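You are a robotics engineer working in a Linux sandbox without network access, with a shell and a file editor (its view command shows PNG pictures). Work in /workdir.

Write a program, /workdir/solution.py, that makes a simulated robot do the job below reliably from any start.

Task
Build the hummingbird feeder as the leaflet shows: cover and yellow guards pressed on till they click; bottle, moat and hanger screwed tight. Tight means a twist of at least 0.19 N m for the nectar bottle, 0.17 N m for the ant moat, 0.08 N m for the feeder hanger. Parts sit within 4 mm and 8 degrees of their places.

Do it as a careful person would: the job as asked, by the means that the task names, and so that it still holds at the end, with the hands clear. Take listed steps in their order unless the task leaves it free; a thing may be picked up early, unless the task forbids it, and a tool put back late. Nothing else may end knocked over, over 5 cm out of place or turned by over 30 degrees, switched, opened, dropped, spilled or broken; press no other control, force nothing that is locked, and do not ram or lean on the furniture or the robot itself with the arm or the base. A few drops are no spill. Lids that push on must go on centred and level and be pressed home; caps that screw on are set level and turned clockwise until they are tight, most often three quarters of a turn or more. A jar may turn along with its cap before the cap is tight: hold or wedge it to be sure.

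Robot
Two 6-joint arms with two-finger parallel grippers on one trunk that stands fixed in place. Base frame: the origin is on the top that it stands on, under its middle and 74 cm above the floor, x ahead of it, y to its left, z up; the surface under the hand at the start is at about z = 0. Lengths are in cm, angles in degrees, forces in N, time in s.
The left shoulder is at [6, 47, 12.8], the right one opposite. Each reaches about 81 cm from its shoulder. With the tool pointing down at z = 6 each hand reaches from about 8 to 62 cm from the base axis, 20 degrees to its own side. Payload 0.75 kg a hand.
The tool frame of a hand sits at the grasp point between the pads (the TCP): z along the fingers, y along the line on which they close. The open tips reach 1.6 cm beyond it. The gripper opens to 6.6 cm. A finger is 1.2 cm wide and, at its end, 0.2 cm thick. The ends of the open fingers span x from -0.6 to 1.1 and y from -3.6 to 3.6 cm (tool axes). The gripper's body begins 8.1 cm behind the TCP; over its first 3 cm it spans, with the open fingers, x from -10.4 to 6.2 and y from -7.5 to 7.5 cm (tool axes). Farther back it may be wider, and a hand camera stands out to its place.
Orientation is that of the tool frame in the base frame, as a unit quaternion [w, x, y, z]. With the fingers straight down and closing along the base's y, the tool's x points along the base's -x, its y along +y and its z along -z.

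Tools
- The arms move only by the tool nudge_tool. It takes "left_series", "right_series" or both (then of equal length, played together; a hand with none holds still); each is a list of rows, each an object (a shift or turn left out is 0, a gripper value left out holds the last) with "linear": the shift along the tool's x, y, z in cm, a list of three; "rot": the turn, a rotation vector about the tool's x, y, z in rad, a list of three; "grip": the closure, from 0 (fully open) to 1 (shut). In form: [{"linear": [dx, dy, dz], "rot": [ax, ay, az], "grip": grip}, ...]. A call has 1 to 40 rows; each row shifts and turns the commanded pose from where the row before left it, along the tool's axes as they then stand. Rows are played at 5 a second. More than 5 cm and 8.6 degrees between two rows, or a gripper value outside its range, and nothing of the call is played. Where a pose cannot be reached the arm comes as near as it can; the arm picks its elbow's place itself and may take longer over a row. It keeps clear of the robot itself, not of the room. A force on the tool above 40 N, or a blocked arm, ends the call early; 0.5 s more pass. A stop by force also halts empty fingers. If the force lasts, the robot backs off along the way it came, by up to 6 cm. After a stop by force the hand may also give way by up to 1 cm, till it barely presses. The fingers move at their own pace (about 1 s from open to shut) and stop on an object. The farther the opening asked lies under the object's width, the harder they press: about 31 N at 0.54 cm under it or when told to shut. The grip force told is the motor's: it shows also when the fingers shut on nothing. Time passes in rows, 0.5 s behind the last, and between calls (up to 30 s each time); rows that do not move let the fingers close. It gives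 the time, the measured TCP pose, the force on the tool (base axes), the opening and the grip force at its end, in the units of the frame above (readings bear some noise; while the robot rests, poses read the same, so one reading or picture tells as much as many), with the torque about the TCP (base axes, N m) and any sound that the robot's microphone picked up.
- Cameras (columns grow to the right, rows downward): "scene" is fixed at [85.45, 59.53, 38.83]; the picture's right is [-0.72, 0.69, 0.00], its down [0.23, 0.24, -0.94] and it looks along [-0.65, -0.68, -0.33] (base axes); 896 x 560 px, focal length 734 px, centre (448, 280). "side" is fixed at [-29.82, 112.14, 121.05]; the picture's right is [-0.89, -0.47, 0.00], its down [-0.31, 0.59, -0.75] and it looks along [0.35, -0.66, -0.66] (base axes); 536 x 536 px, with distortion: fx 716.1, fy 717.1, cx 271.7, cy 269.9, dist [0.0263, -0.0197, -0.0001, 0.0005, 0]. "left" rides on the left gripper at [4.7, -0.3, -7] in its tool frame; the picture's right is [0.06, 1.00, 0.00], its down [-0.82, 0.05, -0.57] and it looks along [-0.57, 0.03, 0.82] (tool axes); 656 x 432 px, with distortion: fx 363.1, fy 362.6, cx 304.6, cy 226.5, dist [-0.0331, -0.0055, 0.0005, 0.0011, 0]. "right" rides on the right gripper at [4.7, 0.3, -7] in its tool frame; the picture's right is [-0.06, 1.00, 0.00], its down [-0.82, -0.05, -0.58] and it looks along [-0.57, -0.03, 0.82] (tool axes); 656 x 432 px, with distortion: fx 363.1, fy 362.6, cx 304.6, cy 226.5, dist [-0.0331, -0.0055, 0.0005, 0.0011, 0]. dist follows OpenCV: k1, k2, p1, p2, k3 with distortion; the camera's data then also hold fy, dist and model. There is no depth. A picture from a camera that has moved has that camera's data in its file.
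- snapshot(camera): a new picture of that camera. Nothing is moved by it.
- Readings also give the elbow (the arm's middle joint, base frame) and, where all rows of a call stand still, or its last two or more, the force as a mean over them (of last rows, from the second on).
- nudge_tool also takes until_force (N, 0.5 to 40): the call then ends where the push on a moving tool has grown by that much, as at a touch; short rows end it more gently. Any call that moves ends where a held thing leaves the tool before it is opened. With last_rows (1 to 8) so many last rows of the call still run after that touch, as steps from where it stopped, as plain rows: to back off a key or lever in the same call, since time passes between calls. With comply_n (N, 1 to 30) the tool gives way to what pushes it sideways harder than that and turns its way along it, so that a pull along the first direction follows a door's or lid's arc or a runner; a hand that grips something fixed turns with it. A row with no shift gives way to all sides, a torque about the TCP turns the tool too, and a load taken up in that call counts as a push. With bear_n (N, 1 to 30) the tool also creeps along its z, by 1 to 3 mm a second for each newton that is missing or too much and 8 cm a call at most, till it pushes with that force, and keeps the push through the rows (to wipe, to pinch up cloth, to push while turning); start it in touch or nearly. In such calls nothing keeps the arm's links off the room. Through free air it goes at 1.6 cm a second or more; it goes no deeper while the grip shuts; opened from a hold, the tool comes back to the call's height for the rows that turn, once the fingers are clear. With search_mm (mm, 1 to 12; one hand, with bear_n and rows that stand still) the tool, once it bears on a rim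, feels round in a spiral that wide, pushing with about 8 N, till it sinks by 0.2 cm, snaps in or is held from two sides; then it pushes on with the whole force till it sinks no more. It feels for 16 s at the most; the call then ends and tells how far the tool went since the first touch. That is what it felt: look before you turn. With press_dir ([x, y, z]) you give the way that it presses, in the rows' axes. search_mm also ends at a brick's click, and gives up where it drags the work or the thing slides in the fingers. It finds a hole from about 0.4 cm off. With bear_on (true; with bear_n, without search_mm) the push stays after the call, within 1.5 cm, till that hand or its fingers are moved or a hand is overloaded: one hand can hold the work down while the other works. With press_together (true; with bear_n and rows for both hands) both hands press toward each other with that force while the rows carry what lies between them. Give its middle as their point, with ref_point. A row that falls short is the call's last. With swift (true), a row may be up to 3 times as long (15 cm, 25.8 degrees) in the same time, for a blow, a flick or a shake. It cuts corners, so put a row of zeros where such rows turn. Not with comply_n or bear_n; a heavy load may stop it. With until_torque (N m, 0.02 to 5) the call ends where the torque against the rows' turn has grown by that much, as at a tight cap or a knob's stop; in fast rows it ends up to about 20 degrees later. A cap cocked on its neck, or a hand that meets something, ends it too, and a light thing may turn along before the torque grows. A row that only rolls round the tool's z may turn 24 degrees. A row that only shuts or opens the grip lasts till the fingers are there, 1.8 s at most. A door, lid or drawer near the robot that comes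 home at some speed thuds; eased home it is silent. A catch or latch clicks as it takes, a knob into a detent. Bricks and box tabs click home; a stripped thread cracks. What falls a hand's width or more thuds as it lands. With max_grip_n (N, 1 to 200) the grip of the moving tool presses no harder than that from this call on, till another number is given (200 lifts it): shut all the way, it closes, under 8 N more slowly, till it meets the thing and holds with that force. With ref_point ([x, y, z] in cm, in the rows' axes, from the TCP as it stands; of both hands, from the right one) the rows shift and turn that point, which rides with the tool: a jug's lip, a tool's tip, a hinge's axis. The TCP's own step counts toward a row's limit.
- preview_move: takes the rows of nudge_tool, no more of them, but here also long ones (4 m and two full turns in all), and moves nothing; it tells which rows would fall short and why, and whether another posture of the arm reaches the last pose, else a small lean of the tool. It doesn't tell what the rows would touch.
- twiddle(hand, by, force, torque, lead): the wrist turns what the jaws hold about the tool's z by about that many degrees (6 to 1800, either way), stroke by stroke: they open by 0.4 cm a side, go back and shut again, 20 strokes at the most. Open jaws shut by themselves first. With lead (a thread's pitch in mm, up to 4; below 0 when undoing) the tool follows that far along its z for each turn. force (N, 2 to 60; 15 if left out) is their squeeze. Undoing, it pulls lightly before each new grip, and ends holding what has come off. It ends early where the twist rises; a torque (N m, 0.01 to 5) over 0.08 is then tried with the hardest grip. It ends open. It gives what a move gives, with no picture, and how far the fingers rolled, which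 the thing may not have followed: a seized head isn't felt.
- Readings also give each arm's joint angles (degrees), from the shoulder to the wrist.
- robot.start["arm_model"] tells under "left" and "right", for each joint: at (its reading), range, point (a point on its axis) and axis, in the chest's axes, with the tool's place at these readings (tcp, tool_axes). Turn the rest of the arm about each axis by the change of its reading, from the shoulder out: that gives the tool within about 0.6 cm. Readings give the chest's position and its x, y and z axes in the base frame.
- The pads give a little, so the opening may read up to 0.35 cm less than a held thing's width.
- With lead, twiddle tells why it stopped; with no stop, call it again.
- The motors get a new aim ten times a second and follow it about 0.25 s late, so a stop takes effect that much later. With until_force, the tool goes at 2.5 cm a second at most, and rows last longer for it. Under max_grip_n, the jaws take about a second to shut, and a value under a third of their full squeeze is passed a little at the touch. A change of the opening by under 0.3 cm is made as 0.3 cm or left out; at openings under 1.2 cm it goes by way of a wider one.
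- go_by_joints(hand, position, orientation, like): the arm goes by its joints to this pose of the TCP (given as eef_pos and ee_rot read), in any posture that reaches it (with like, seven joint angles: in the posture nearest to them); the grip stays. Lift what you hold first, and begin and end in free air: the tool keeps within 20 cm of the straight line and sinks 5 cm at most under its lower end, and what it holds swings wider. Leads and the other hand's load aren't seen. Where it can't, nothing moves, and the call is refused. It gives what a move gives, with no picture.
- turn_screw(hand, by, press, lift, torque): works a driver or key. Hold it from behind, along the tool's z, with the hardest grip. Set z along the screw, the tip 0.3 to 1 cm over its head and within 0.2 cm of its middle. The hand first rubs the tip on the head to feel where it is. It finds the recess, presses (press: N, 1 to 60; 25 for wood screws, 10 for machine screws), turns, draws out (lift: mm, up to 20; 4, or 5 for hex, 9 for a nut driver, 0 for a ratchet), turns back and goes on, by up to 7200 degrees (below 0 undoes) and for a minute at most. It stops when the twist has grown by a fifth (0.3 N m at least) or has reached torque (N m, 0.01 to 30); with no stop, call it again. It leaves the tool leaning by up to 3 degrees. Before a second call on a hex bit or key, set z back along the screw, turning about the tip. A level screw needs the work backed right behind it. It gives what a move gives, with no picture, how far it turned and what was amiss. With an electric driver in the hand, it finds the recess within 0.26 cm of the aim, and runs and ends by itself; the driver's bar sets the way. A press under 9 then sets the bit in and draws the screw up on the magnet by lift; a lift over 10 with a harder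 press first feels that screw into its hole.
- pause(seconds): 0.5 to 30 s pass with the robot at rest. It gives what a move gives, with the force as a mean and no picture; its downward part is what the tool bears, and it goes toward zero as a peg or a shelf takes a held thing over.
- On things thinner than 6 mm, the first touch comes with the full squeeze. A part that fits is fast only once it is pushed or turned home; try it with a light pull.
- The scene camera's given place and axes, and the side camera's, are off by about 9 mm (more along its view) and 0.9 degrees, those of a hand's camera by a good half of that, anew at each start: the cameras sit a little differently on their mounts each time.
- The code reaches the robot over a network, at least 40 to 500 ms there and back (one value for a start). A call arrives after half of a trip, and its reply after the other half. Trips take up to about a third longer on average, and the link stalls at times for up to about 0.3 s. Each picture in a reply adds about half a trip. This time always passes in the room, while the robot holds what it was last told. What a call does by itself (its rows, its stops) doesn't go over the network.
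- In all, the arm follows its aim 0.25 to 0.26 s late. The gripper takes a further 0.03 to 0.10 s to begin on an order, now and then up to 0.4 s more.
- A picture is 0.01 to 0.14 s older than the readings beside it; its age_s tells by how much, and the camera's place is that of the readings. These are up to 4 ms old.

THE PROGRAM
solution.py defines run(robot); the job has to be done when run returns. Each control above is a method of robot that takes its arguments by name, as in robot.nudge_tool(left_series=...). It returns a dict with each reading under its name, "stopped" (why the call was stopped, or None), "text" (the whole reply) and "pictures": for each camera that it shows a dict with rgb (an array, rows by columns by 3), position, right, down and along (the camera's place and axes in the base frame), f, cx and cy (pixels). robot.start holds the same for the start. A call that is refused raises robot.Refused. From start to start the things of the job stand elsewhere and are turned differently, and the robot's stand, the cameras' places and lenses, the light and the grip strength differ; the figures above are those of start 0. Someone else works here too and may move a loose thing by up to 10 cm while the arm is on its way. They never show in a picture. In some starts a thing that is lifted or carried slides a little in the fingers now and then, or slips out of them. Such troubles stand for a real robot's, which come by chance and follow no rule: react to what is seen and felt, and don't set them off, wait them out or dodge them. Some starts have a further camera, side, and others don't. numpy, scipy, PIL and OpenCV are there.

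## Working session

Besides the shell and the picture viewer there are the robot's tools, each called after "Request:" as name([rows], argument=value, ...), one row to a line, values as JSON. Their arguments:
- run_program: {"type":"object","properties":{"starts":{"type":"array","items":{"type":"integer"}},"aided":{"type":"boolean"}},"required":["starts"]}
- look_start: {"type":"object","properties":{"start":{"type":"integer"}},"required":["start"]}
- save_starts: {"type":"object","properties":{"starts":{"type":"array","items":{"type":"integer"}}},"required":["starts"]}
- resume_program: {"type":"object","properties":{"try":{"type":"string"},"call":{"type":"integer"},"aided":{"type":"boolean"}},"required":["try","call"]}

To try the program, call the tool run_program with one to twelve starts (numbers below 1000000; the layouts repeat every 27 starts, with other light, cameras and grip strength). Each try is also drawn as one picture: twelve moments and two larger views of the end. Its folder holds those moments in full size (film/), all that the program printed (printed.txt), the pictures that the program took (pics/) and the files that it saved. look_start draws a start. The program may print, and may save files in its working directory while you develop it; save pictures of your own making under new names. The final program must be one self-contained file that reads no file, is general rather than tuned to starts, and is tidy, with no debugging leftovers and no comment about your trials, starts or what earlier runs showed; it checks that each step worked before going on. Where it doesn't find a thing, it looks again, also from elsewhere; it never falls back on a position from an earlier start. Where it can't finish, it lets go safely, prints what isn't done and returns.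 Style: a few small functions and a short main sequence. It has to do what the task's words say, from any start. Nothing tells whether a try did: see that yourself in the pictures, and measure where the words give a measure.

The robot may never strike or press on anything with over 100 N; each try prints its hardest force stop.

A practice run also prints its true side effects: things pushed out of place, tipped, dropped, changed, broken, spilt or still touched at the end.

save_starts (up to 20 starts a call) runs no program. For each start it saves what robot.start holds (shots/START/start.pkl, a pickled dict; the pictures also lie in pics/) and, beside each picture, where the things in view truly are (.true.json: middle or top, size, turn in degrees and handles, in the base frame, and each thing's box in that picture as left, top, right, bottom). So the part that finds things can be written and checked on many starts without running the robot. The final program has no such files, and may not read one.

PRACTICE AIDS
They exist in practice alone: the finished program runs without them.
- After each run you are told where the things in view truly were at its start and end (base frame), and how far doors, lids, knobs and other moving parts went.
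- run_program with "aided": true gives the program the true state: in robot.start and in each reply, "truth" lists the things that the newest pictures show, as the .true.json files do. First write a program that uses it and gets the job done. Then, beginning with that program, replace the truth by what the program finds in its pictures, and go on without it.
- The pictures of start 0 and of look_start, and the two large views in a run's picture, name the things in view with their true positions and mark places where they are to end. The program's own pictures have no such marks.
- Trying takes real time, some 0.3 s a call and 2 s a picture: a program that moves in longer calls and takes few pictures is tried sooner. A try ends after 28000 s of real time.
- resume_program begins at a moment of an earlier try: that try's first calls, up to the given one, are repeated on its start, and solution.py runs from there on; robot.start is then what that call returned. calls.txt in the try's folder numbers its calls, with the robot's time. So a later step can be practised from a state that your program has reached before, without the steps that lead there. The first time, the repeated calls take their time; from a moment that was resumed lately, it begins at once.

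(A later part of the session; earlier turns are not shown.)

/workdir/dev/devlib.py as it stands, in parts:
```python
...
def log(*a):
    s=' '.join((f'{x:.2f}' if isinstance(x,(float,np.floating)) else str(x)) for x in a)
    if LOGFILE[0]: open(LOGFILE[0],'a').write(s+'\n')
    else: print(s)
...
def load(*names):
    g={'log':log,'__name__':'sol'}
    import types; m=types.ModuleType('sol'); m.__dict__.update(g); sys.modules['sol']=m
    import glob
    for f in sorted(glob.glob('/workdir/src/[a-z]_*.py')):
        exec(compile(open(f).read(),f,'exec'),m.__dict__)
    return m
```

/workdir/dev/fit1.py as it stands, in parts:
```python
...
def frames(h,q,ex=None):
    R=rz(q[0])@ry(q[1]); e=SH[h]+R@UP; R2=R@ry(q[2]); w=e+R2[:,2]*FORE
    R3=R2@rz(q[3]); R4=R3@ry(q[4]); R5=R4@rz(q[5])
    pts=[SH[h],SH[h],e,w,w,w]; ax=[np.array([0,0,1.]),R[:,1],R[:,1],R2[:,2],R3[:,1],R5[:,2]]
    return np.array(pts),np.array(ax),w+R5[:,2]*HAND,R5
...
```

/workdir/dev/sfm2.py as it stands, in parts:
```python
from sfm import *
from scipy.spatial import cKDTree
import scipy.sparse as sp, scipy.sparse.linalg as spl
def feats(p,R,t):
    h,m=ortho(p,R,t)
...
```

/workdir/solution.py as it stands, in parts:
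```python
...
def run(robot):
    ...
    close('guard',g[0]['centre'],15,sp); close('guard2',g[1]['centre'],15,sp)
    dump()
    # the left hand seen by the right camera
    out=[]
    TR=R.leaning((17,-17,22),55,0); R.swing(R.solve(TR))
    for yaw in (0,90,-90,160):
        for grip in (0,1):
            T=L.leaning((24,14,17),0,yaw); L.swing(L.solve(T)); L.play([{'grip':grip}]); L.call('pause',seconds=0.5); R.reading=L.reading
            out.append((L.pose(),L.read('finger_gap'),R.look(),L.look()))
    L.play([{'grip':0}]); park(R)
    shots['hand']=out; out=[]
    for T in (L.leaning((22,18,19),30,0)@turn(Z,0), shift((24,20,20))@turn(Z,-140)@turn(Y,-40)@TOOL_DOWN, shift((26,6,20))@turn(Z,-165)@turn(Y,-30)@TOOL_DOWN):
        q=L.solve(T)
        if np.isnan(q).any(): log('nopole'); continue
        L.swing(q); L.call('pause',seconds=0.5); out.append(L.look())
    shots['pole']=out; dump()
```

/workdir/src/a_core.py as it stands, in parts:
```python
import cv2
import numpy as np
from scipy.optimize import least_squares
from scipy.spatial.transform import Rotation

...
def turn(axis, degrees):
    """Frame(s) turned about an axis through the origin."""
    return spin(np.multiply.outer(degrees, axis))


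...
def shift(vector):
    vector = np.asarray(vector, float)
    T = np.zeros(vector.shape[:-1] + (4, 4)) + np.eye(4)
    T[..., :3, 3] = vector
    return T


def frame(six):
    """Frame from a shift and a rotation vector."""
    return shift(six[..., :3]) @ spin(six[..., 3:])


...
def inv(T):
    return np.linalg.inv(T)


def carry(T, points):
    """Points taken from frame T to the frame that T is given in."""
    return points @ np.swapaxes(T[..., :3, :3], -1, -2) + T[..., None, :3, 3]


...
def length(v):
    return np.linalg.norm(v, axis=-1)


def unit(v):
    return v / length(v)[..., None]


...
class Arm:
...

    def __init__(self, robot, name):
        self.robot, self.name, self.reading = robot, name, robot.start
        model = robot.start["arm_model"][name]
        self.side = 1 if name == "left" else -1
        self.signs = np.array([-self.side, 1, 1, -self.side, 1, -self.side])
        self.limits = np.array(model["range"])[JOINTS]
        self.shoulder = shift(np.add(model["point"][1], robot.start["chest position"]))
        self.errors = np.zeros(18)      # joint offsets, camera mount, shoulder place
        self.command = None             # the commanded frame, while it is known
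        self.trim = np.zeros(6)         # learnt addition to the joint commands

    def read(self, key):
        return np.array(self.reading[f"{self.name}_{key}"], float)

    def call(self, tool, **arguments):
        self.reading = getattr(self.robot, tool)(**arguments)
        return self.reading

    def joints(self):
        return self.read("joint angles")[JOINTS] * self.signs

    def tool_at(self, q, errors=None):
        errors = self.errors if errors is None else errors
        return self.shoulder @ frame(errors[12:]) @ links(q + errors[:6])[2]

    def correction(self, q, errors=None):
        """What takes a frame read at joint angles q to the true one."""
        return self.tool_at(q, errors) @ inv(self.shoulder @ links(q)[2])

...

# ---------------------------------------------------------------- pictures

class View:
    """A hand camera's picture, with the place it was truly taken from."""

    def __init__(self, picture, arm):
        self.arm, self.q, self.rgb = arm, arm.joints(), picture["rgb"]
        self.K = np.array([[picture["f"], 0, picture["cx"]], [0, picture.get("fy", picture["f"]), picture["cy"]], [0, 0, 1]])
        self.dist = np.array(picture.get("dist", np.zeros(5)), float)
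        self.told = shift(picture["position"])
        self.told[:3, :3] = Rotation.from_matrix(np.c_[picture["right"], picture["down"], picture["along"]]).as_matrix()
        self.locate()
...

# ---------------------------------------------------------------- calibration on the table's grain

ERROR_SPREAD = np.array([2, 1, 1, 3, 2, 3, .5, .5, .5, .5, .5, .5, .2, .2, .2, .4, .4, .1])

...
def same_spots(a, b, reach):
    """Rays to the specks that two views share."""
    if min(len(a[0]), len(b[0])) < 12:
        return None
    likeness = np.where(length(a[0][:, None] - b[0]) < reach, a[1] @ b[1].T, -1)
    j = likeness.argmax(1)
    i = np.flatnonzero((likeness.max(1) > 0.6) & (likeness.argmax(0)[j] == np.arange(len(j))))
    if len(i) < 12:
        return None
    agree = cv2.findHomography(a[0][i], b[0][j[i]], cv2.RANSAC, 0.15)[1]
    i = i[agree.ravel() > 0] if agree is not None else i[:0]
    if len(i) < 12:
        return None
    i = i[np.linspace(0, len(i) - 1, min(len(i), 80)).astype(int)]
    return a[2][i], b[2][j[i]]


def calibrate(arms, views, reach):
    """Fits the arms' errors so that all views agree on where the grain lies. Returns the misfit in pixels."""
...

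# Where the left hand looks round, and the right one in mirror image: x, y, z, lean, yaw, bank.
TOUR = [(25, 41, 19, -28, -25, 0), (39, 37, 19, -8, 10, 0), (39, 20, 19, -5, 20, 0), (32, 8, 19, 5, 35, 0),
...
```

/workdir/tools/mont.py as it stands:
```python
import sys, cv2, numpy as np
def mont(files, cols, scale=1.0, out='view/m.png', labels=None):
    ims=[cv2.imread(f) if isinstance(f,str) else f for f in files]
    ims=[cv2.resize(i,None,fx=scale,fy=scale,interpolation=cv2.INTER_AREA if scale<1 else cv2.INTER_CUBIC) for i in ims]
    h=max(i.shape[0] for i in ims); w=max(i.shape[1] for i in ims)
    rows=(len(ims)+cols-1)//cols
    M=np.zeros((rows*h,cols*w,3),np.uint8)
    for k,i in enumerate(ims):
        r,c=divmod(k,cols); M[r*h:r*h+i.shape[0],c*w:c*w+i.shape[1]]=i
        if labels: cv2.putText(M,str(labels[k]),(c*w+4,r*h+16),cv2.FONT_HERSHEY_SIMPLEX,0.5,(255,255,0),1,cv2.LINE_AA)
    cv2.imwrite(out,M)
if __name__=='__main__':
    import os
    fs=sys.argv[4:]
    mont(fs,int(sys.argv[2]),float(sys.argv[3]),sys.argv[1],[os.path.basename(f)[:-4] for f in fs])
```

View /workdir/view/m.png

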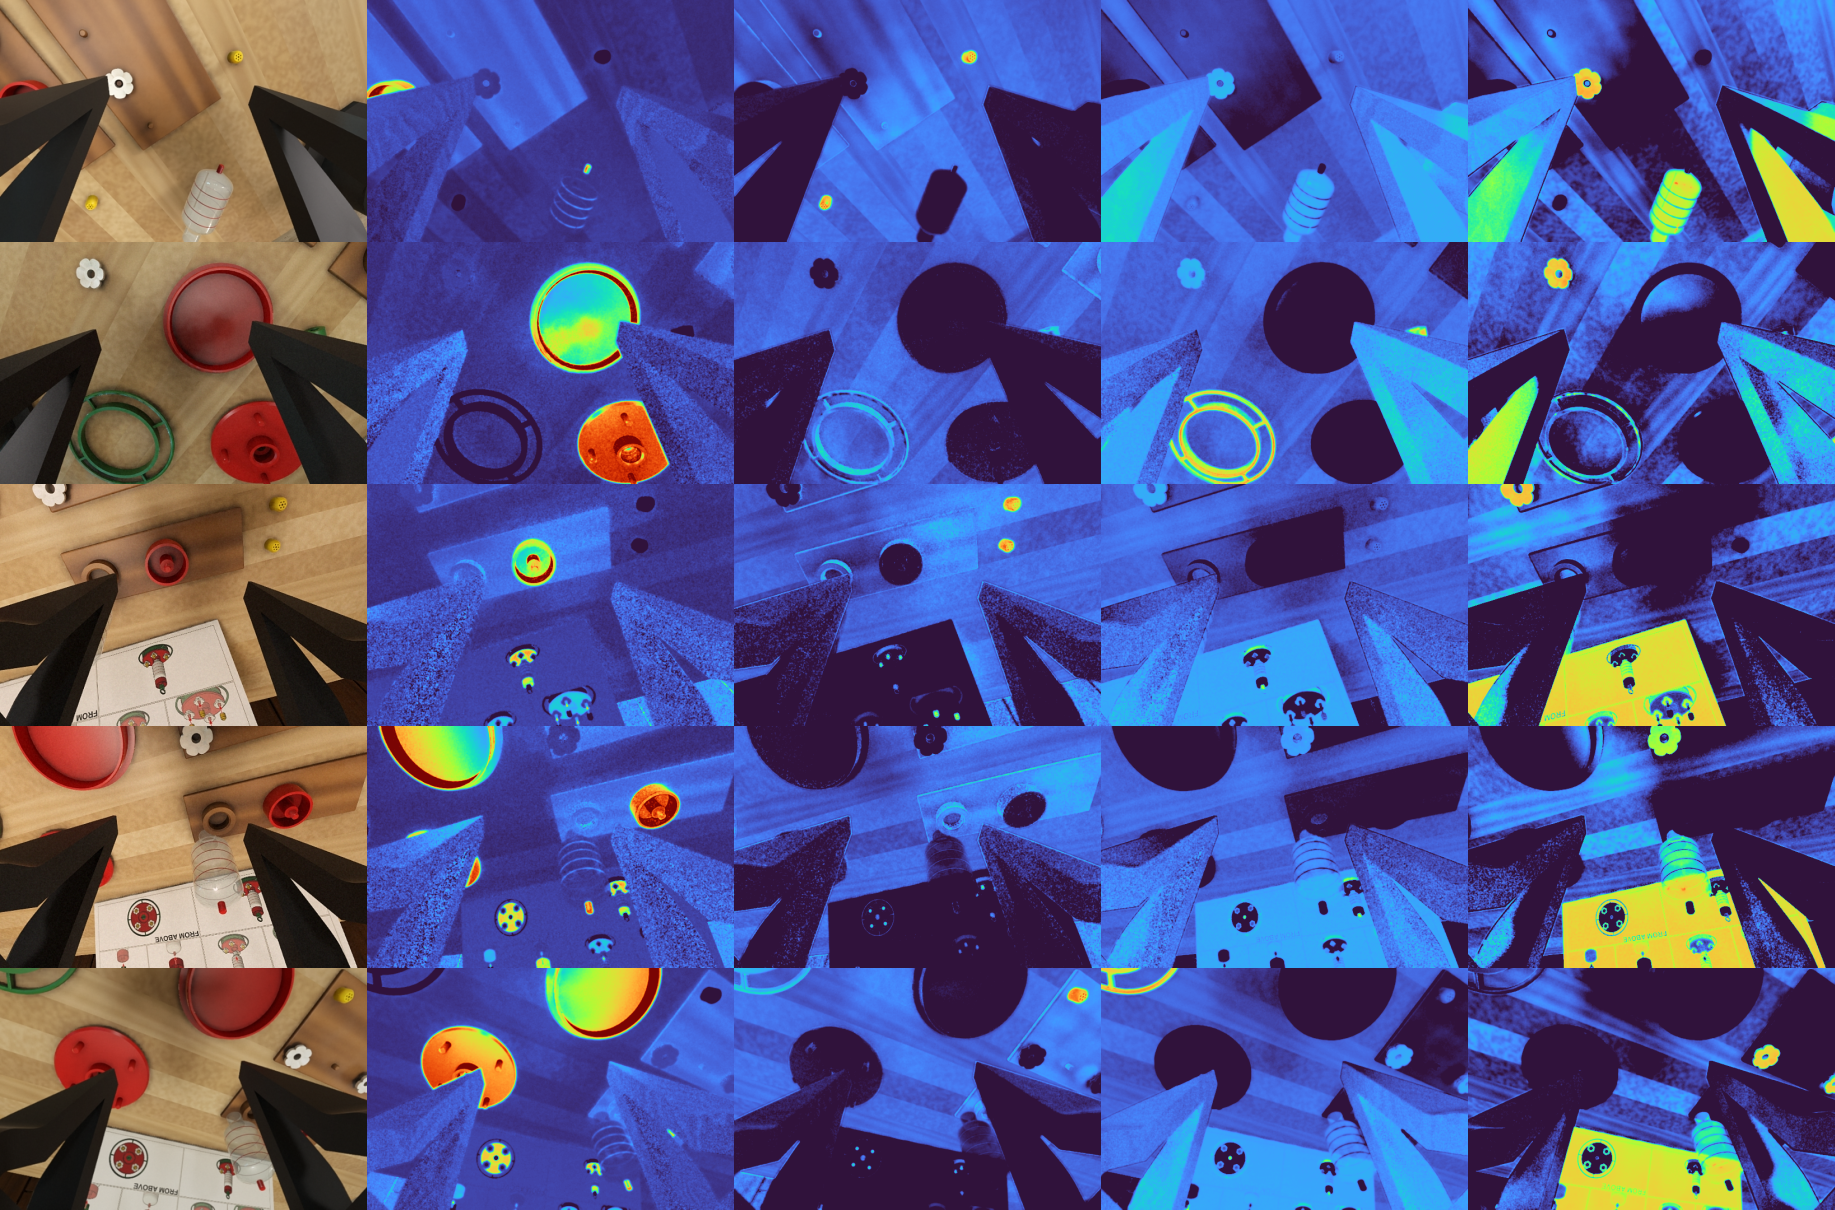

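```bash
cd /workdir; python3 - <<'E'
import re
s=open('src/a_core.py').read()
i=s.index('# ---------------------------------------------------------------- pictures')
head,tail=s[:i],s[i:]
head=head.replace('import cv2\nimport numpy as np\nfrom scipy.optimize import least_squares\n','from functools import cached_property\n\nimport cv2\nimport numpy as np\nfrom scipy.optimize import least_squares\nfrom scipy.spatial import cKDTree\n')
head=head.replace('''    def __init__(self, robot, name):
        self.robot, self.name, self.reading = robot, name, robot.start
''','''    def __init__(self, robot, name, reading):
        self.robot, self.name, self.reading = robot, name, reading
''').replace('''        self.reading = getattr(self.robot, tool)(**arguments)
        return self.reading
''','''        reply = getattr(self.robot, tool)(**arguments)
        self.reading.update(reply)
        return reply
''').replace('''        self.command = None ''','''        self.cast = np.ones(3)          # colour gains of its camera
        self.command = None ''')
open('src/a_core.py','w').write(head.rstrip()+'\n')
open('dev/old_tail.txt','w').write(tail)
E
cat > src/b_shapes.py <<'E'
# ---------------------------------------------------------------- shapes

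def tube(inner, outer, bottom, top, edge=0.0, at=np.eye(4)):
    """A tube with rounded edges about the z of frame `at`; a solid one if `inner` is 0."""
    return inv(at), (inner or -outer, outer, bottom, top, edge)


def around(count, radius, first=0.0):
    return turn(Z, first + 360 / count * np.arange(count)) @ shift(radius * X)


def box_points(low, high, step):
    """Points that fill a box."""
    axes = [np.linspace(a, b, int(np.ceil((b - a) / step)) + 1) for a, b in zip(low, high)]
    return np.stack(np.meshgrid(*axes, indexing="ij"), -1).reshape(-1, 3)


class Shape:
    """A solid made of tubes."""

    def __init__(self, *tubes):
        self.frames, self.sizes = [np.array(column, np.float32) for column in zip(*tubes)]
        rims = [carry(inv(T), around(12, r)[:, :3, 3] + z * Z) for T, (_, r, *ends, _) in tubes for z in ends]
        self.rims = np.vstack(rims)
        self.low, self.high = self.rims.min(0), self.rims.max(0)
        self.middle = Z * (self.low + self.high) / 2
        self.radius = length(self.rims - self.middle).max()

    def distance(self, points):
        """How far points lie outside of it."""
        flat = points.reshape(-1, 3).T.astype(np.float32)
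        x, y, z = np.moveaxis(self.frames[:, :3, :3] @ flat + self.frames[:, :3, 3:], 1, 0)
        inner, outer, bottom, top, edge = self.sizes.T[..., None]
        r = np.sqrt(x * x + y * y)
        a, b = np.maximum(inner - r, r - outer) + edge, np.maximum(bottom - z, z - top) + edge
        d = np.sqrt(np.maximum(a, 0) ** 2 + np.maximum(b, 0) ** 2) + np.minimum(np.maximum(a, b), 0) - edge
        return d.min(0).reshape(points.shape[:-1])

    @cached_property
    def inside(self):
        """An even spread of points within it."""
        points = box_points(self.low, self.high, self.radius / 24)
        points = points[self.distance(points) < -0.08]
        return points[np.random.default_rng(0).permutation(len(points))[:250]]

    def graze(self, eyes, rays, reach):
        """Where rays come nearest to it or cut deepest into it, and its distance there."""
        ends = (np.array([self.low - reach, self.high + reach])[:, None] - eyes) / (rays + 1e-9)
        near, far = ends.min(0).max(-1), ends.max(0).min(-1)
        best, span = (near + far) / 2, np.abs(far - near) / 2
        for count in (21, 7, 5):
            t = best[:, None] + span[:, None] * np.linspace(-1, 1, count)
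            d = self.distance(eyes[:, None] + t[..., None] * rays[:, None])
            best, span = t[np.arange(len(t)), d.argmin(1)], span * 2 / (count - 1)
        return eyes + best[:, None] * rays, d.min(1)

    def slope(self, points, step=0.08):
        steps = step * np.eye(3)
        return self.distance(points[:, None] + steps) - self.distance(points[:, None] - steps)


# A finger's sections (z, least x, most x, thickness), from the tip back, in the tool frame.
FINGER = np.array([[1.6, -0.25, 0.9, 0.25], [-4.9, -2.8, 2.8, 3.3], [-7.5, -2.0, 2.0, 3.3]])


def finger_corners(gap, side):
    return np.array([(x, side * (gap / 2 + out), z) for z, *xs, thick in FINGER for x in xs for out in (0, thick)])
E
cat > src/c_view.py <<'E'
# ---------------------------------------------------------------- pictures

class View:
    """A hand camera's picture, with the place it was truly taken from."""

    def __init__(self, picture, arm):
        self.arm, self.q, self.gap, self.rgb = arm, arm.joints(), arm.read("finger_gap"), picture["rgb"]
        self.K = np.array([[picture["f"], 0, picture["cx"]], [0, picture.get("fy", picture["f"]), picture["cy"]], [0, 0, 1]])
        self.dist = np.array(picture.get("dist", np.zeros(5)), float)
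        self.told = shift(picture["position"])
        self.told[:3, :3] = Rotation.from_matrix(np.c_[picture["right"], picture["down"], picture["along"]]).as_matrix()
        self.known_edges = {}
        self.locate()

    def place(self, errors):
        return self.arm.correction(self.q, errors) @ self.told @ frame(errors[6:12])

    def locate(self):
        self.T = self.place(self.arm.errors)
        self.eye = self.T[:3, 3]

    def pixels(self, points):
        c = ((points - self.eye) @ self.T[:3, :3]).astype(np.float32)
        depth = np.maximum(c[..., 2], 0.1)
        x, y = c[..., 0] / depth, c[..., 1] / depth
        r2 = np.minimum(x * x + y * y, 2.0)
        k1, k2, p1, p2, k3 = self.dist.tolist()
        (fx, _, cx), (_, fy, cy), _ = self.K.tolist()
        gain = 1 + r2 * (k1 + r2 * (k2 + r2 * k3)) + 2 * np.clip(p1 * y + p2 * x, -0.01, 0.01)
        return np.stack([fx * (x * gain + p2 * r2) + cx, fy * (y * gain + p1 * r2) + cy], -1).clip(-5e3, 5e3)

    def rays(self, pixels):
        flat = cv2.undistortPoints(np.asarray(pixels, float).reshape(-1, 1, 2), self.K, self.dist)[:, 0]
        return unit(np.c_[flat, np.ones(len(flat))]) @ self.T[:3, :3].T

    def sample(self, image, points):
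        """An image's values where a list or a grid of points is seen."""
        values = cv2.remap(image, self.pixels(points).reshape(len(points), -1, 2), None, cv2.INTER_LINEAR)
        return values.reshape(points.shape[:-1] + image.shape[2:])

    def wood(self):
        rgb = cv2.GaussianBlur(self.rgb, (0, 0), 1.0).astype(np.float32) + 1
        a, b = np.log(rgb[..., 0] / rgb[..., 1]), np.log(rgb[..., 1] / rgb[..., 2])
        mask = (rgb[..., 1] > 45) & (a > 0.05) & (a < 0.42) & (b > 0.18) & (b < 0.85)
        return cv2.erode(mask.astype(np.uint8), np.ones((7, 7), np.uint8))

    @cached_property
    def clear(self):
        """1 where the hand's own fingers are not in the way."""
        mask = np.ones(self.rgb.shape[:2], np.uint8)
        for side in (-1, 1):
            corners = self.pixels(carry(self.arm.tool_at(self.q), finger_corners(self.gap, side)))
            cv2.fillConvexPoly(mask, cv2.convexHull(corners.astype(np.int32)), 0)
        return cv2.erode(mask, np.ones((9, 9), np.uint8), borderValue=0)

    @cached_property
    def colours(self):
        """For each colour, how much of it the pixels have; 128 is where it begins."""
        r, g, b = cv2.split(cv2.GaussianBlur(self.rgb.astype(np.float32), (0, 0), 0.6) * self.arm.cast.astype(np.float32))
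        red = (r - g - np.abs(g - b)) / (np.abs(r - np.minimum(g, b)) + 25)
        white = np.minimum(b, g) / (np.maximum(r, g) + 25)
        flush = cv2.GaussianBlur((r - g) / (r + g + 20), (0, 0), 0.6)
        ridge = cv2.morphologyEx(flush, cv2.MORPH_TOPHAT, np.ones((9, 9), np.uint8))
        milky = cv2.dilate((cv2.blur(white, (7, 7)) > 0.58).astype(np.uint8), np.ones((9, 9), np.uint8))
        levels = {"red": red - 0.36, "yellow": (np.minimum(g, r) - b) / (g + b + 20) - 0.3 * np.maximum(red, 0) - 0.46,
                  "green": (g - np.maximum(r, b)) / (g + r + 20) - 0.05, "white": white - 0.66, "milky": white - 0.57,
                  "stripe": 3 * (ridge * milky - 0.03), "board": cv2.blur(red, (5, 5)) - 0.02}
        return {name: np.clip(128 + 250 * level, 0, 255).astype(np.uint8) for name, level in levels.items()}

    def edges(self, colour):
        """Rays along the outlines of a colour."""
        if colour not in self.known_edges:
            level, found = self.colours[colour] - 127.5, []
            for a, b, step in ((level[:, :-1], level[:, 1:], (1, 0)), (level[:-1], level[1:], (0, 1))):
                i, j = np.nonzero((a * b < 0) & (self.clear[:a.shape[0], :a.shape[1]] > 0))
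                found.append(np.c_[j, i] + (a[i, j] / (a[i, j] - b[i, j]))[:, None] * step)
            self.known_edges[colour] = self.rays(np.vstack(found + [(0, 0)]))
        return self.known_edges[colour]

    def share(self, colour, points):
        """How many of the points are in sight, and how many of them show the colour."""
        seen = self.sample(self.clear, points) > 0
        return seen, seen & (self.sample(self.colours[colour], points) > 127)


def table_grid(corner, size, step, height=0.0):
    x, y = np.meshgrid(corner[0] + step * np.arange(size[0]), corner[1] + step * np.arange(size[1]), indexing="ij")
    return np.stack([x, y, np.full(x.shape, height)], -1).astype(np.float32)
E
python3 - <<'E'
t=open('/workdir/dev/old_tail.txt').read()
t=t[t.index('# ---------------------------------------------------------------- calibration'):]
t=t.replace('[2, 1, 1, 3, 2, 3, .5, .5, .5, .5, .5, .5,','[2, 1, 1, 3, 2, 3, .5, .5, 1.2, .5, .5, .5,')
t=t.replace('''    if min(len(a[0]), len(b[0])) < 12:
        return None
    likeness = np.where(length(a[0][:, None] - b[0]) < reach, a[1] @ b[1].T, -1)
''','''    if min(len(a[0]), len(b[0])) < 12:
        return None
    a, b = [[column[cKDTree(other[0]).query(own[0])[0] < reach] for column in own] for own, other in ((a, b), (b, a))]
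    if min(len(a[0]), len(b[0])) < 12:
        return None
    likeness = np.where(cdist(a[0], b[0]) < reach, a[1] @ b[1].T, -1)
''')
t=t[:t.index('# Where the left hand looks round')]
open('/workdir/src/d_calib.py','w').write(t.rstrip()+'\n')
s=open('/workdir/src/a_core.py').read().replace('from scipy.spatial import cKDTree\n','from scipy.spatial import cKDTree\nfrom scipy.spatial.distance import cdist\n'); open('/workdir/src/a_core.py','w').write(s)
E
cat > dev/ov.py <<'E'
import sys,pickle,time; sys.path.insert(0,'/workdir/dev'); sys.path.insert(0,'/workdir/tools')
import devlib; S=devlib.load()
from sol import *
from mont import mont
def crop(v,c,half,out=480,draw=None,gain=1.0,img=None):
    c=np.array(c,float); p=v.pixels(c); d=length(c-v.eye); r=363*half/d*1.1
    s=out/(2*r); M=np.array([[s,0,out/2-s*p[0]],[0,s,out/2-s*p[1]]])
    im=cv2.warpAffine(v.rgb[...,::-1] if img is None else img,M,(out,out),flags=cv2.INTER_CUBIC)
    if gain!=1: im=np.clip(255*(im/255.)**(1/gain),0,255).astype(np.uint8)
    for pts,col in (draw(v) if draw else []):
        u=(v.pixels(pts)*s+M[:,2])
        for x,y in u:
            if 0<=x<out and 0<=y<out: cv2.circle(im,(int(x*16),int(y*16)),12,col,-1,cv2.LINE_AA,4)
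    return im
def outline(im,v,c,half,shape,T,col=(255,255,0)):
    """draws a shape's silhouette into a crop"""
    out=im.shape[0]; c=np.array(c,float); p=v.pixels(c); r=363*half/length(c-v.eye)*1.1; s=out/(2*r); n=130
    g=(np.stack(np.meshgrid(np.arange(n),np.arange(n)),-1).reshape(-1,2)+.5)*out/n-.5
    rays=v.rays((g-out/2)/s+p)@T[:3,:3]; eyes=np.tile(carry(inv(T),v.eye[None]),(len(rays),1))
    d=cv2.resize(shape.graze(eyes,rays,0.3)[1].reshape(n,n),(out,out)); m=(d<0).astype(np.uint8)
    im[(cv2.dilate(m,np.ones((2,2)))-m)>0]=col; return im
def circle(r,z,n=60): a=np.linspace(0,2*np.pi,n,endpoint=False); return np.c_[r*np.cos(a),r*np.sin(a),np.full(n,z)]
def fix(v): v.known_edges={}; v.gap=getattr(v,'gap',6.6); return v
def M_(s):
    D=pickle.load(open(f'/workdir/runs/006_start{s}/meas.pkl','rb'))
    for v in D['views']+[v for n,l in D['shots'].items() if n!='hand' for v in l]: fix(v)
    for a in D['arms']: a.cast=cast_of([v for v in D['views'] if v.arm is a])
    return D
def th(D,n): return [t for t in D['truth'] if t['name']==n]
E
cat >> src/d_calib.py <<'E'


def cast_of(views):
    """Colour gains that give the table its usual colour."""
    wood = np.vstack([view.rgb[view.wood() > 0][::20] for view in views]).astype(float)
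    return [1.24, 1.0, 0.67] / np.median(wood / wood[:, 1:2], axis=0)
E
cd dev; cat > a.py <<'E'
from ov import *
import cProfile,pstats
D=M_(14); e0=[a.errors.copy() for a in D['arms']]
for a in D['arms']: a.errors=np.zeros(18)
for v in D['views']: v.locate()
def go():
    for r in (5,.8): t=time.time(); calibrate(D['arms'],D['views'],r); print(time.time()-t)
cProfile.run('go()','/tmp/p'); pstats.Stats('/tmp/p').sort_stats('cumtime').print_stats(12)
print(np.array(e0))
rows=[]
for s,idx in ((14,(7,18)),(6,(2,3,14))):
    D=M_(s)
    for i in idx:
        v=D['views'][i]; im=np.ascontiguousarray(v.rgb[...,::-1]); a=im//2; b=im//2
        for n,c in (('board',(90,60,0)),('red',(0,0,255)),('yellow',(0,255,255)),('green',(0,255,0)),('white',(255,255,255))): a[(v.colours[n]>127)&(v.clear>0)]=c
        for n,c in (('milky',(255,255,255)),('stripe',(255,0,255))): b[(v.colours[n]>127)&(v.clear>0)]=c
        rows+=[im,a,b]
mont(rows,3,0.7,'/workdir/view/m.png')
E
rm -f ../view/m.png; python3 a.py | cut -c1-200
```

```text
calib 113 6997 0.82 [[ 0.47 -0.19  0.3   0.03  0.82 -1.53 -0.39  0.29  0.27 -0.11 -0.26  0.31  0.01 -0.1   0.16  0.04  0.2   0.  ]
 [ 0.42  0.57  0.33  0.14 -2.07  0.67 -0.1   0.13  0.78  0.06 -0.14  0.19 -0.01  0.1  -0.01 -0.02 -0.6   0.  ]]
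7.449205636978149
calib 115 7083 0.83 [[ 0.47 -0.19  0.31  0.03  0.82 -1.53 -0.38  0.29  0.27 -0.1  -0.27  0.31  0.01 -0.11  0.16  0.05  0.2   0.  ]
 [ 0.42  0.61  0.34  0.14 -2.09  0.65 -0.09  0.13  0.78  0.07 -0.16  0.21 -0.01  0.11 -0.    0.   -0.62  0.  ]]
5.593099594116211
Wed Dec 30 22:12:27 2026    /tmp/p

         4152906 function calls (4152761 primitive calls) in 13.042 seconds

   Ordered by: cumulative time
   List reduced from 339 to 12 due to restriction <12>

   ncalls  tottime  percall  cumtime  percall filename:lineno(function)
        1    0.000    0.000   13.042   13.042 {built-in method builtins.exec}
        1    0.000    0.000   13.042   13.042 <string>:1(<module>)
        1    0.000    0.000   13.042   13.042 /workdir/dev/a.py:6(go)
        2    0.009    0.005   13.039    6.520 /workdir/src/d_calib.py:53(calibrate)
      777    0.057    0.000    5.544    0.007 /workdir/src/d_calib.py:71(residuals)
      781    0.671    0.001    5.391    0.007 /workdir/src/d_calib.py:64(misfit)


[[ 0.47 -0.2   0.31  0.03  0.82 -1.59 -0.37  0.29  0.27 -0.11 -0.3   0.36  0.01 -0.1   0.16  0.05  0.2   0.  ]
 [ 0.43  0.6   0.35  0.14 -2.1   0.68 -0.09  0.12  0.78  0.04 -0.14  0.18 -0.01  0.1  -0.    0.01 -0.61  0.  ]]
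```

View /workdir/view/m.png

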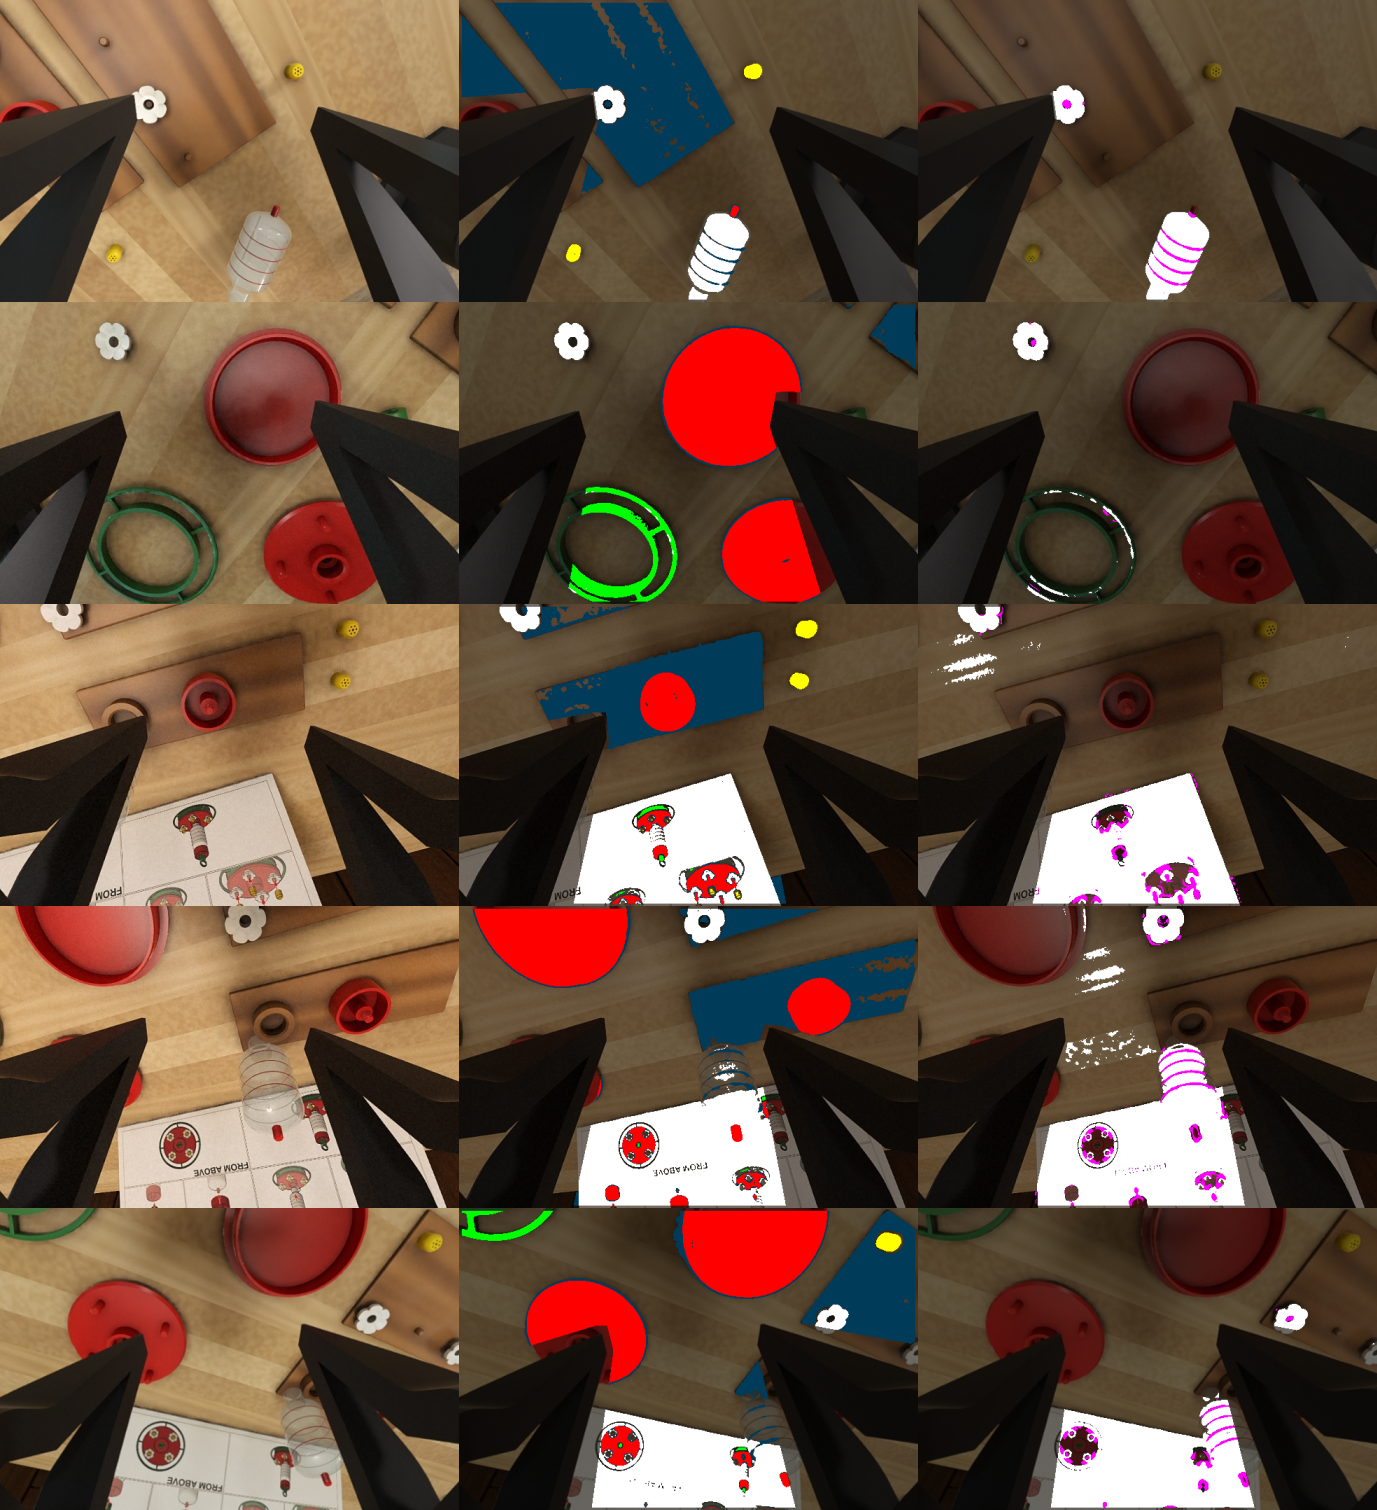

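```bash
cd /workdir/dev; cat > a.py <<'E'
from ov import *
D=M_(14); ims=[]
for k in (0,1):
    T,gap,vr,vl=D['shots']['hand'][k]; v=fix(vl); v.gap=gap
    im=(255*(v.rgb[...,::-1]/255.)**.5).astype(np.uint8)
    for side in (-1,1):
        for x in (-2,-1,0,1,2,3):
            for z in (1.6,0,-1,-2,-3,-4,-5):
                p=v.pixels(carry(v.arm.tool_at(v.q),np.array([[x,side*gap/2,z]])))[0]
                cv2.circle(im,tuple(p.astype(int)),2,(0,255,255) if x==0 else (255,255,0) if x>0 else (255,0,255),-1)
    ims.append(im)
for k in (0,2,4,6):
    T,gap,vr,vl=D['shots']['hand'][k]
    ims.append(crop(vr,carry(T,np.array([[0,0,-3.]]))[0],7,432,gain=2,draw=lambda v:[(carry(T,finger_corners(gap,s)),(0,255,255)) for s in (-1,1)]))
mont(ims,2,1,'/workdir/view/m.png')
E
rm -f ../view/m.png; python3 a.py | cut -c1-200
```

```text
(no output)
```

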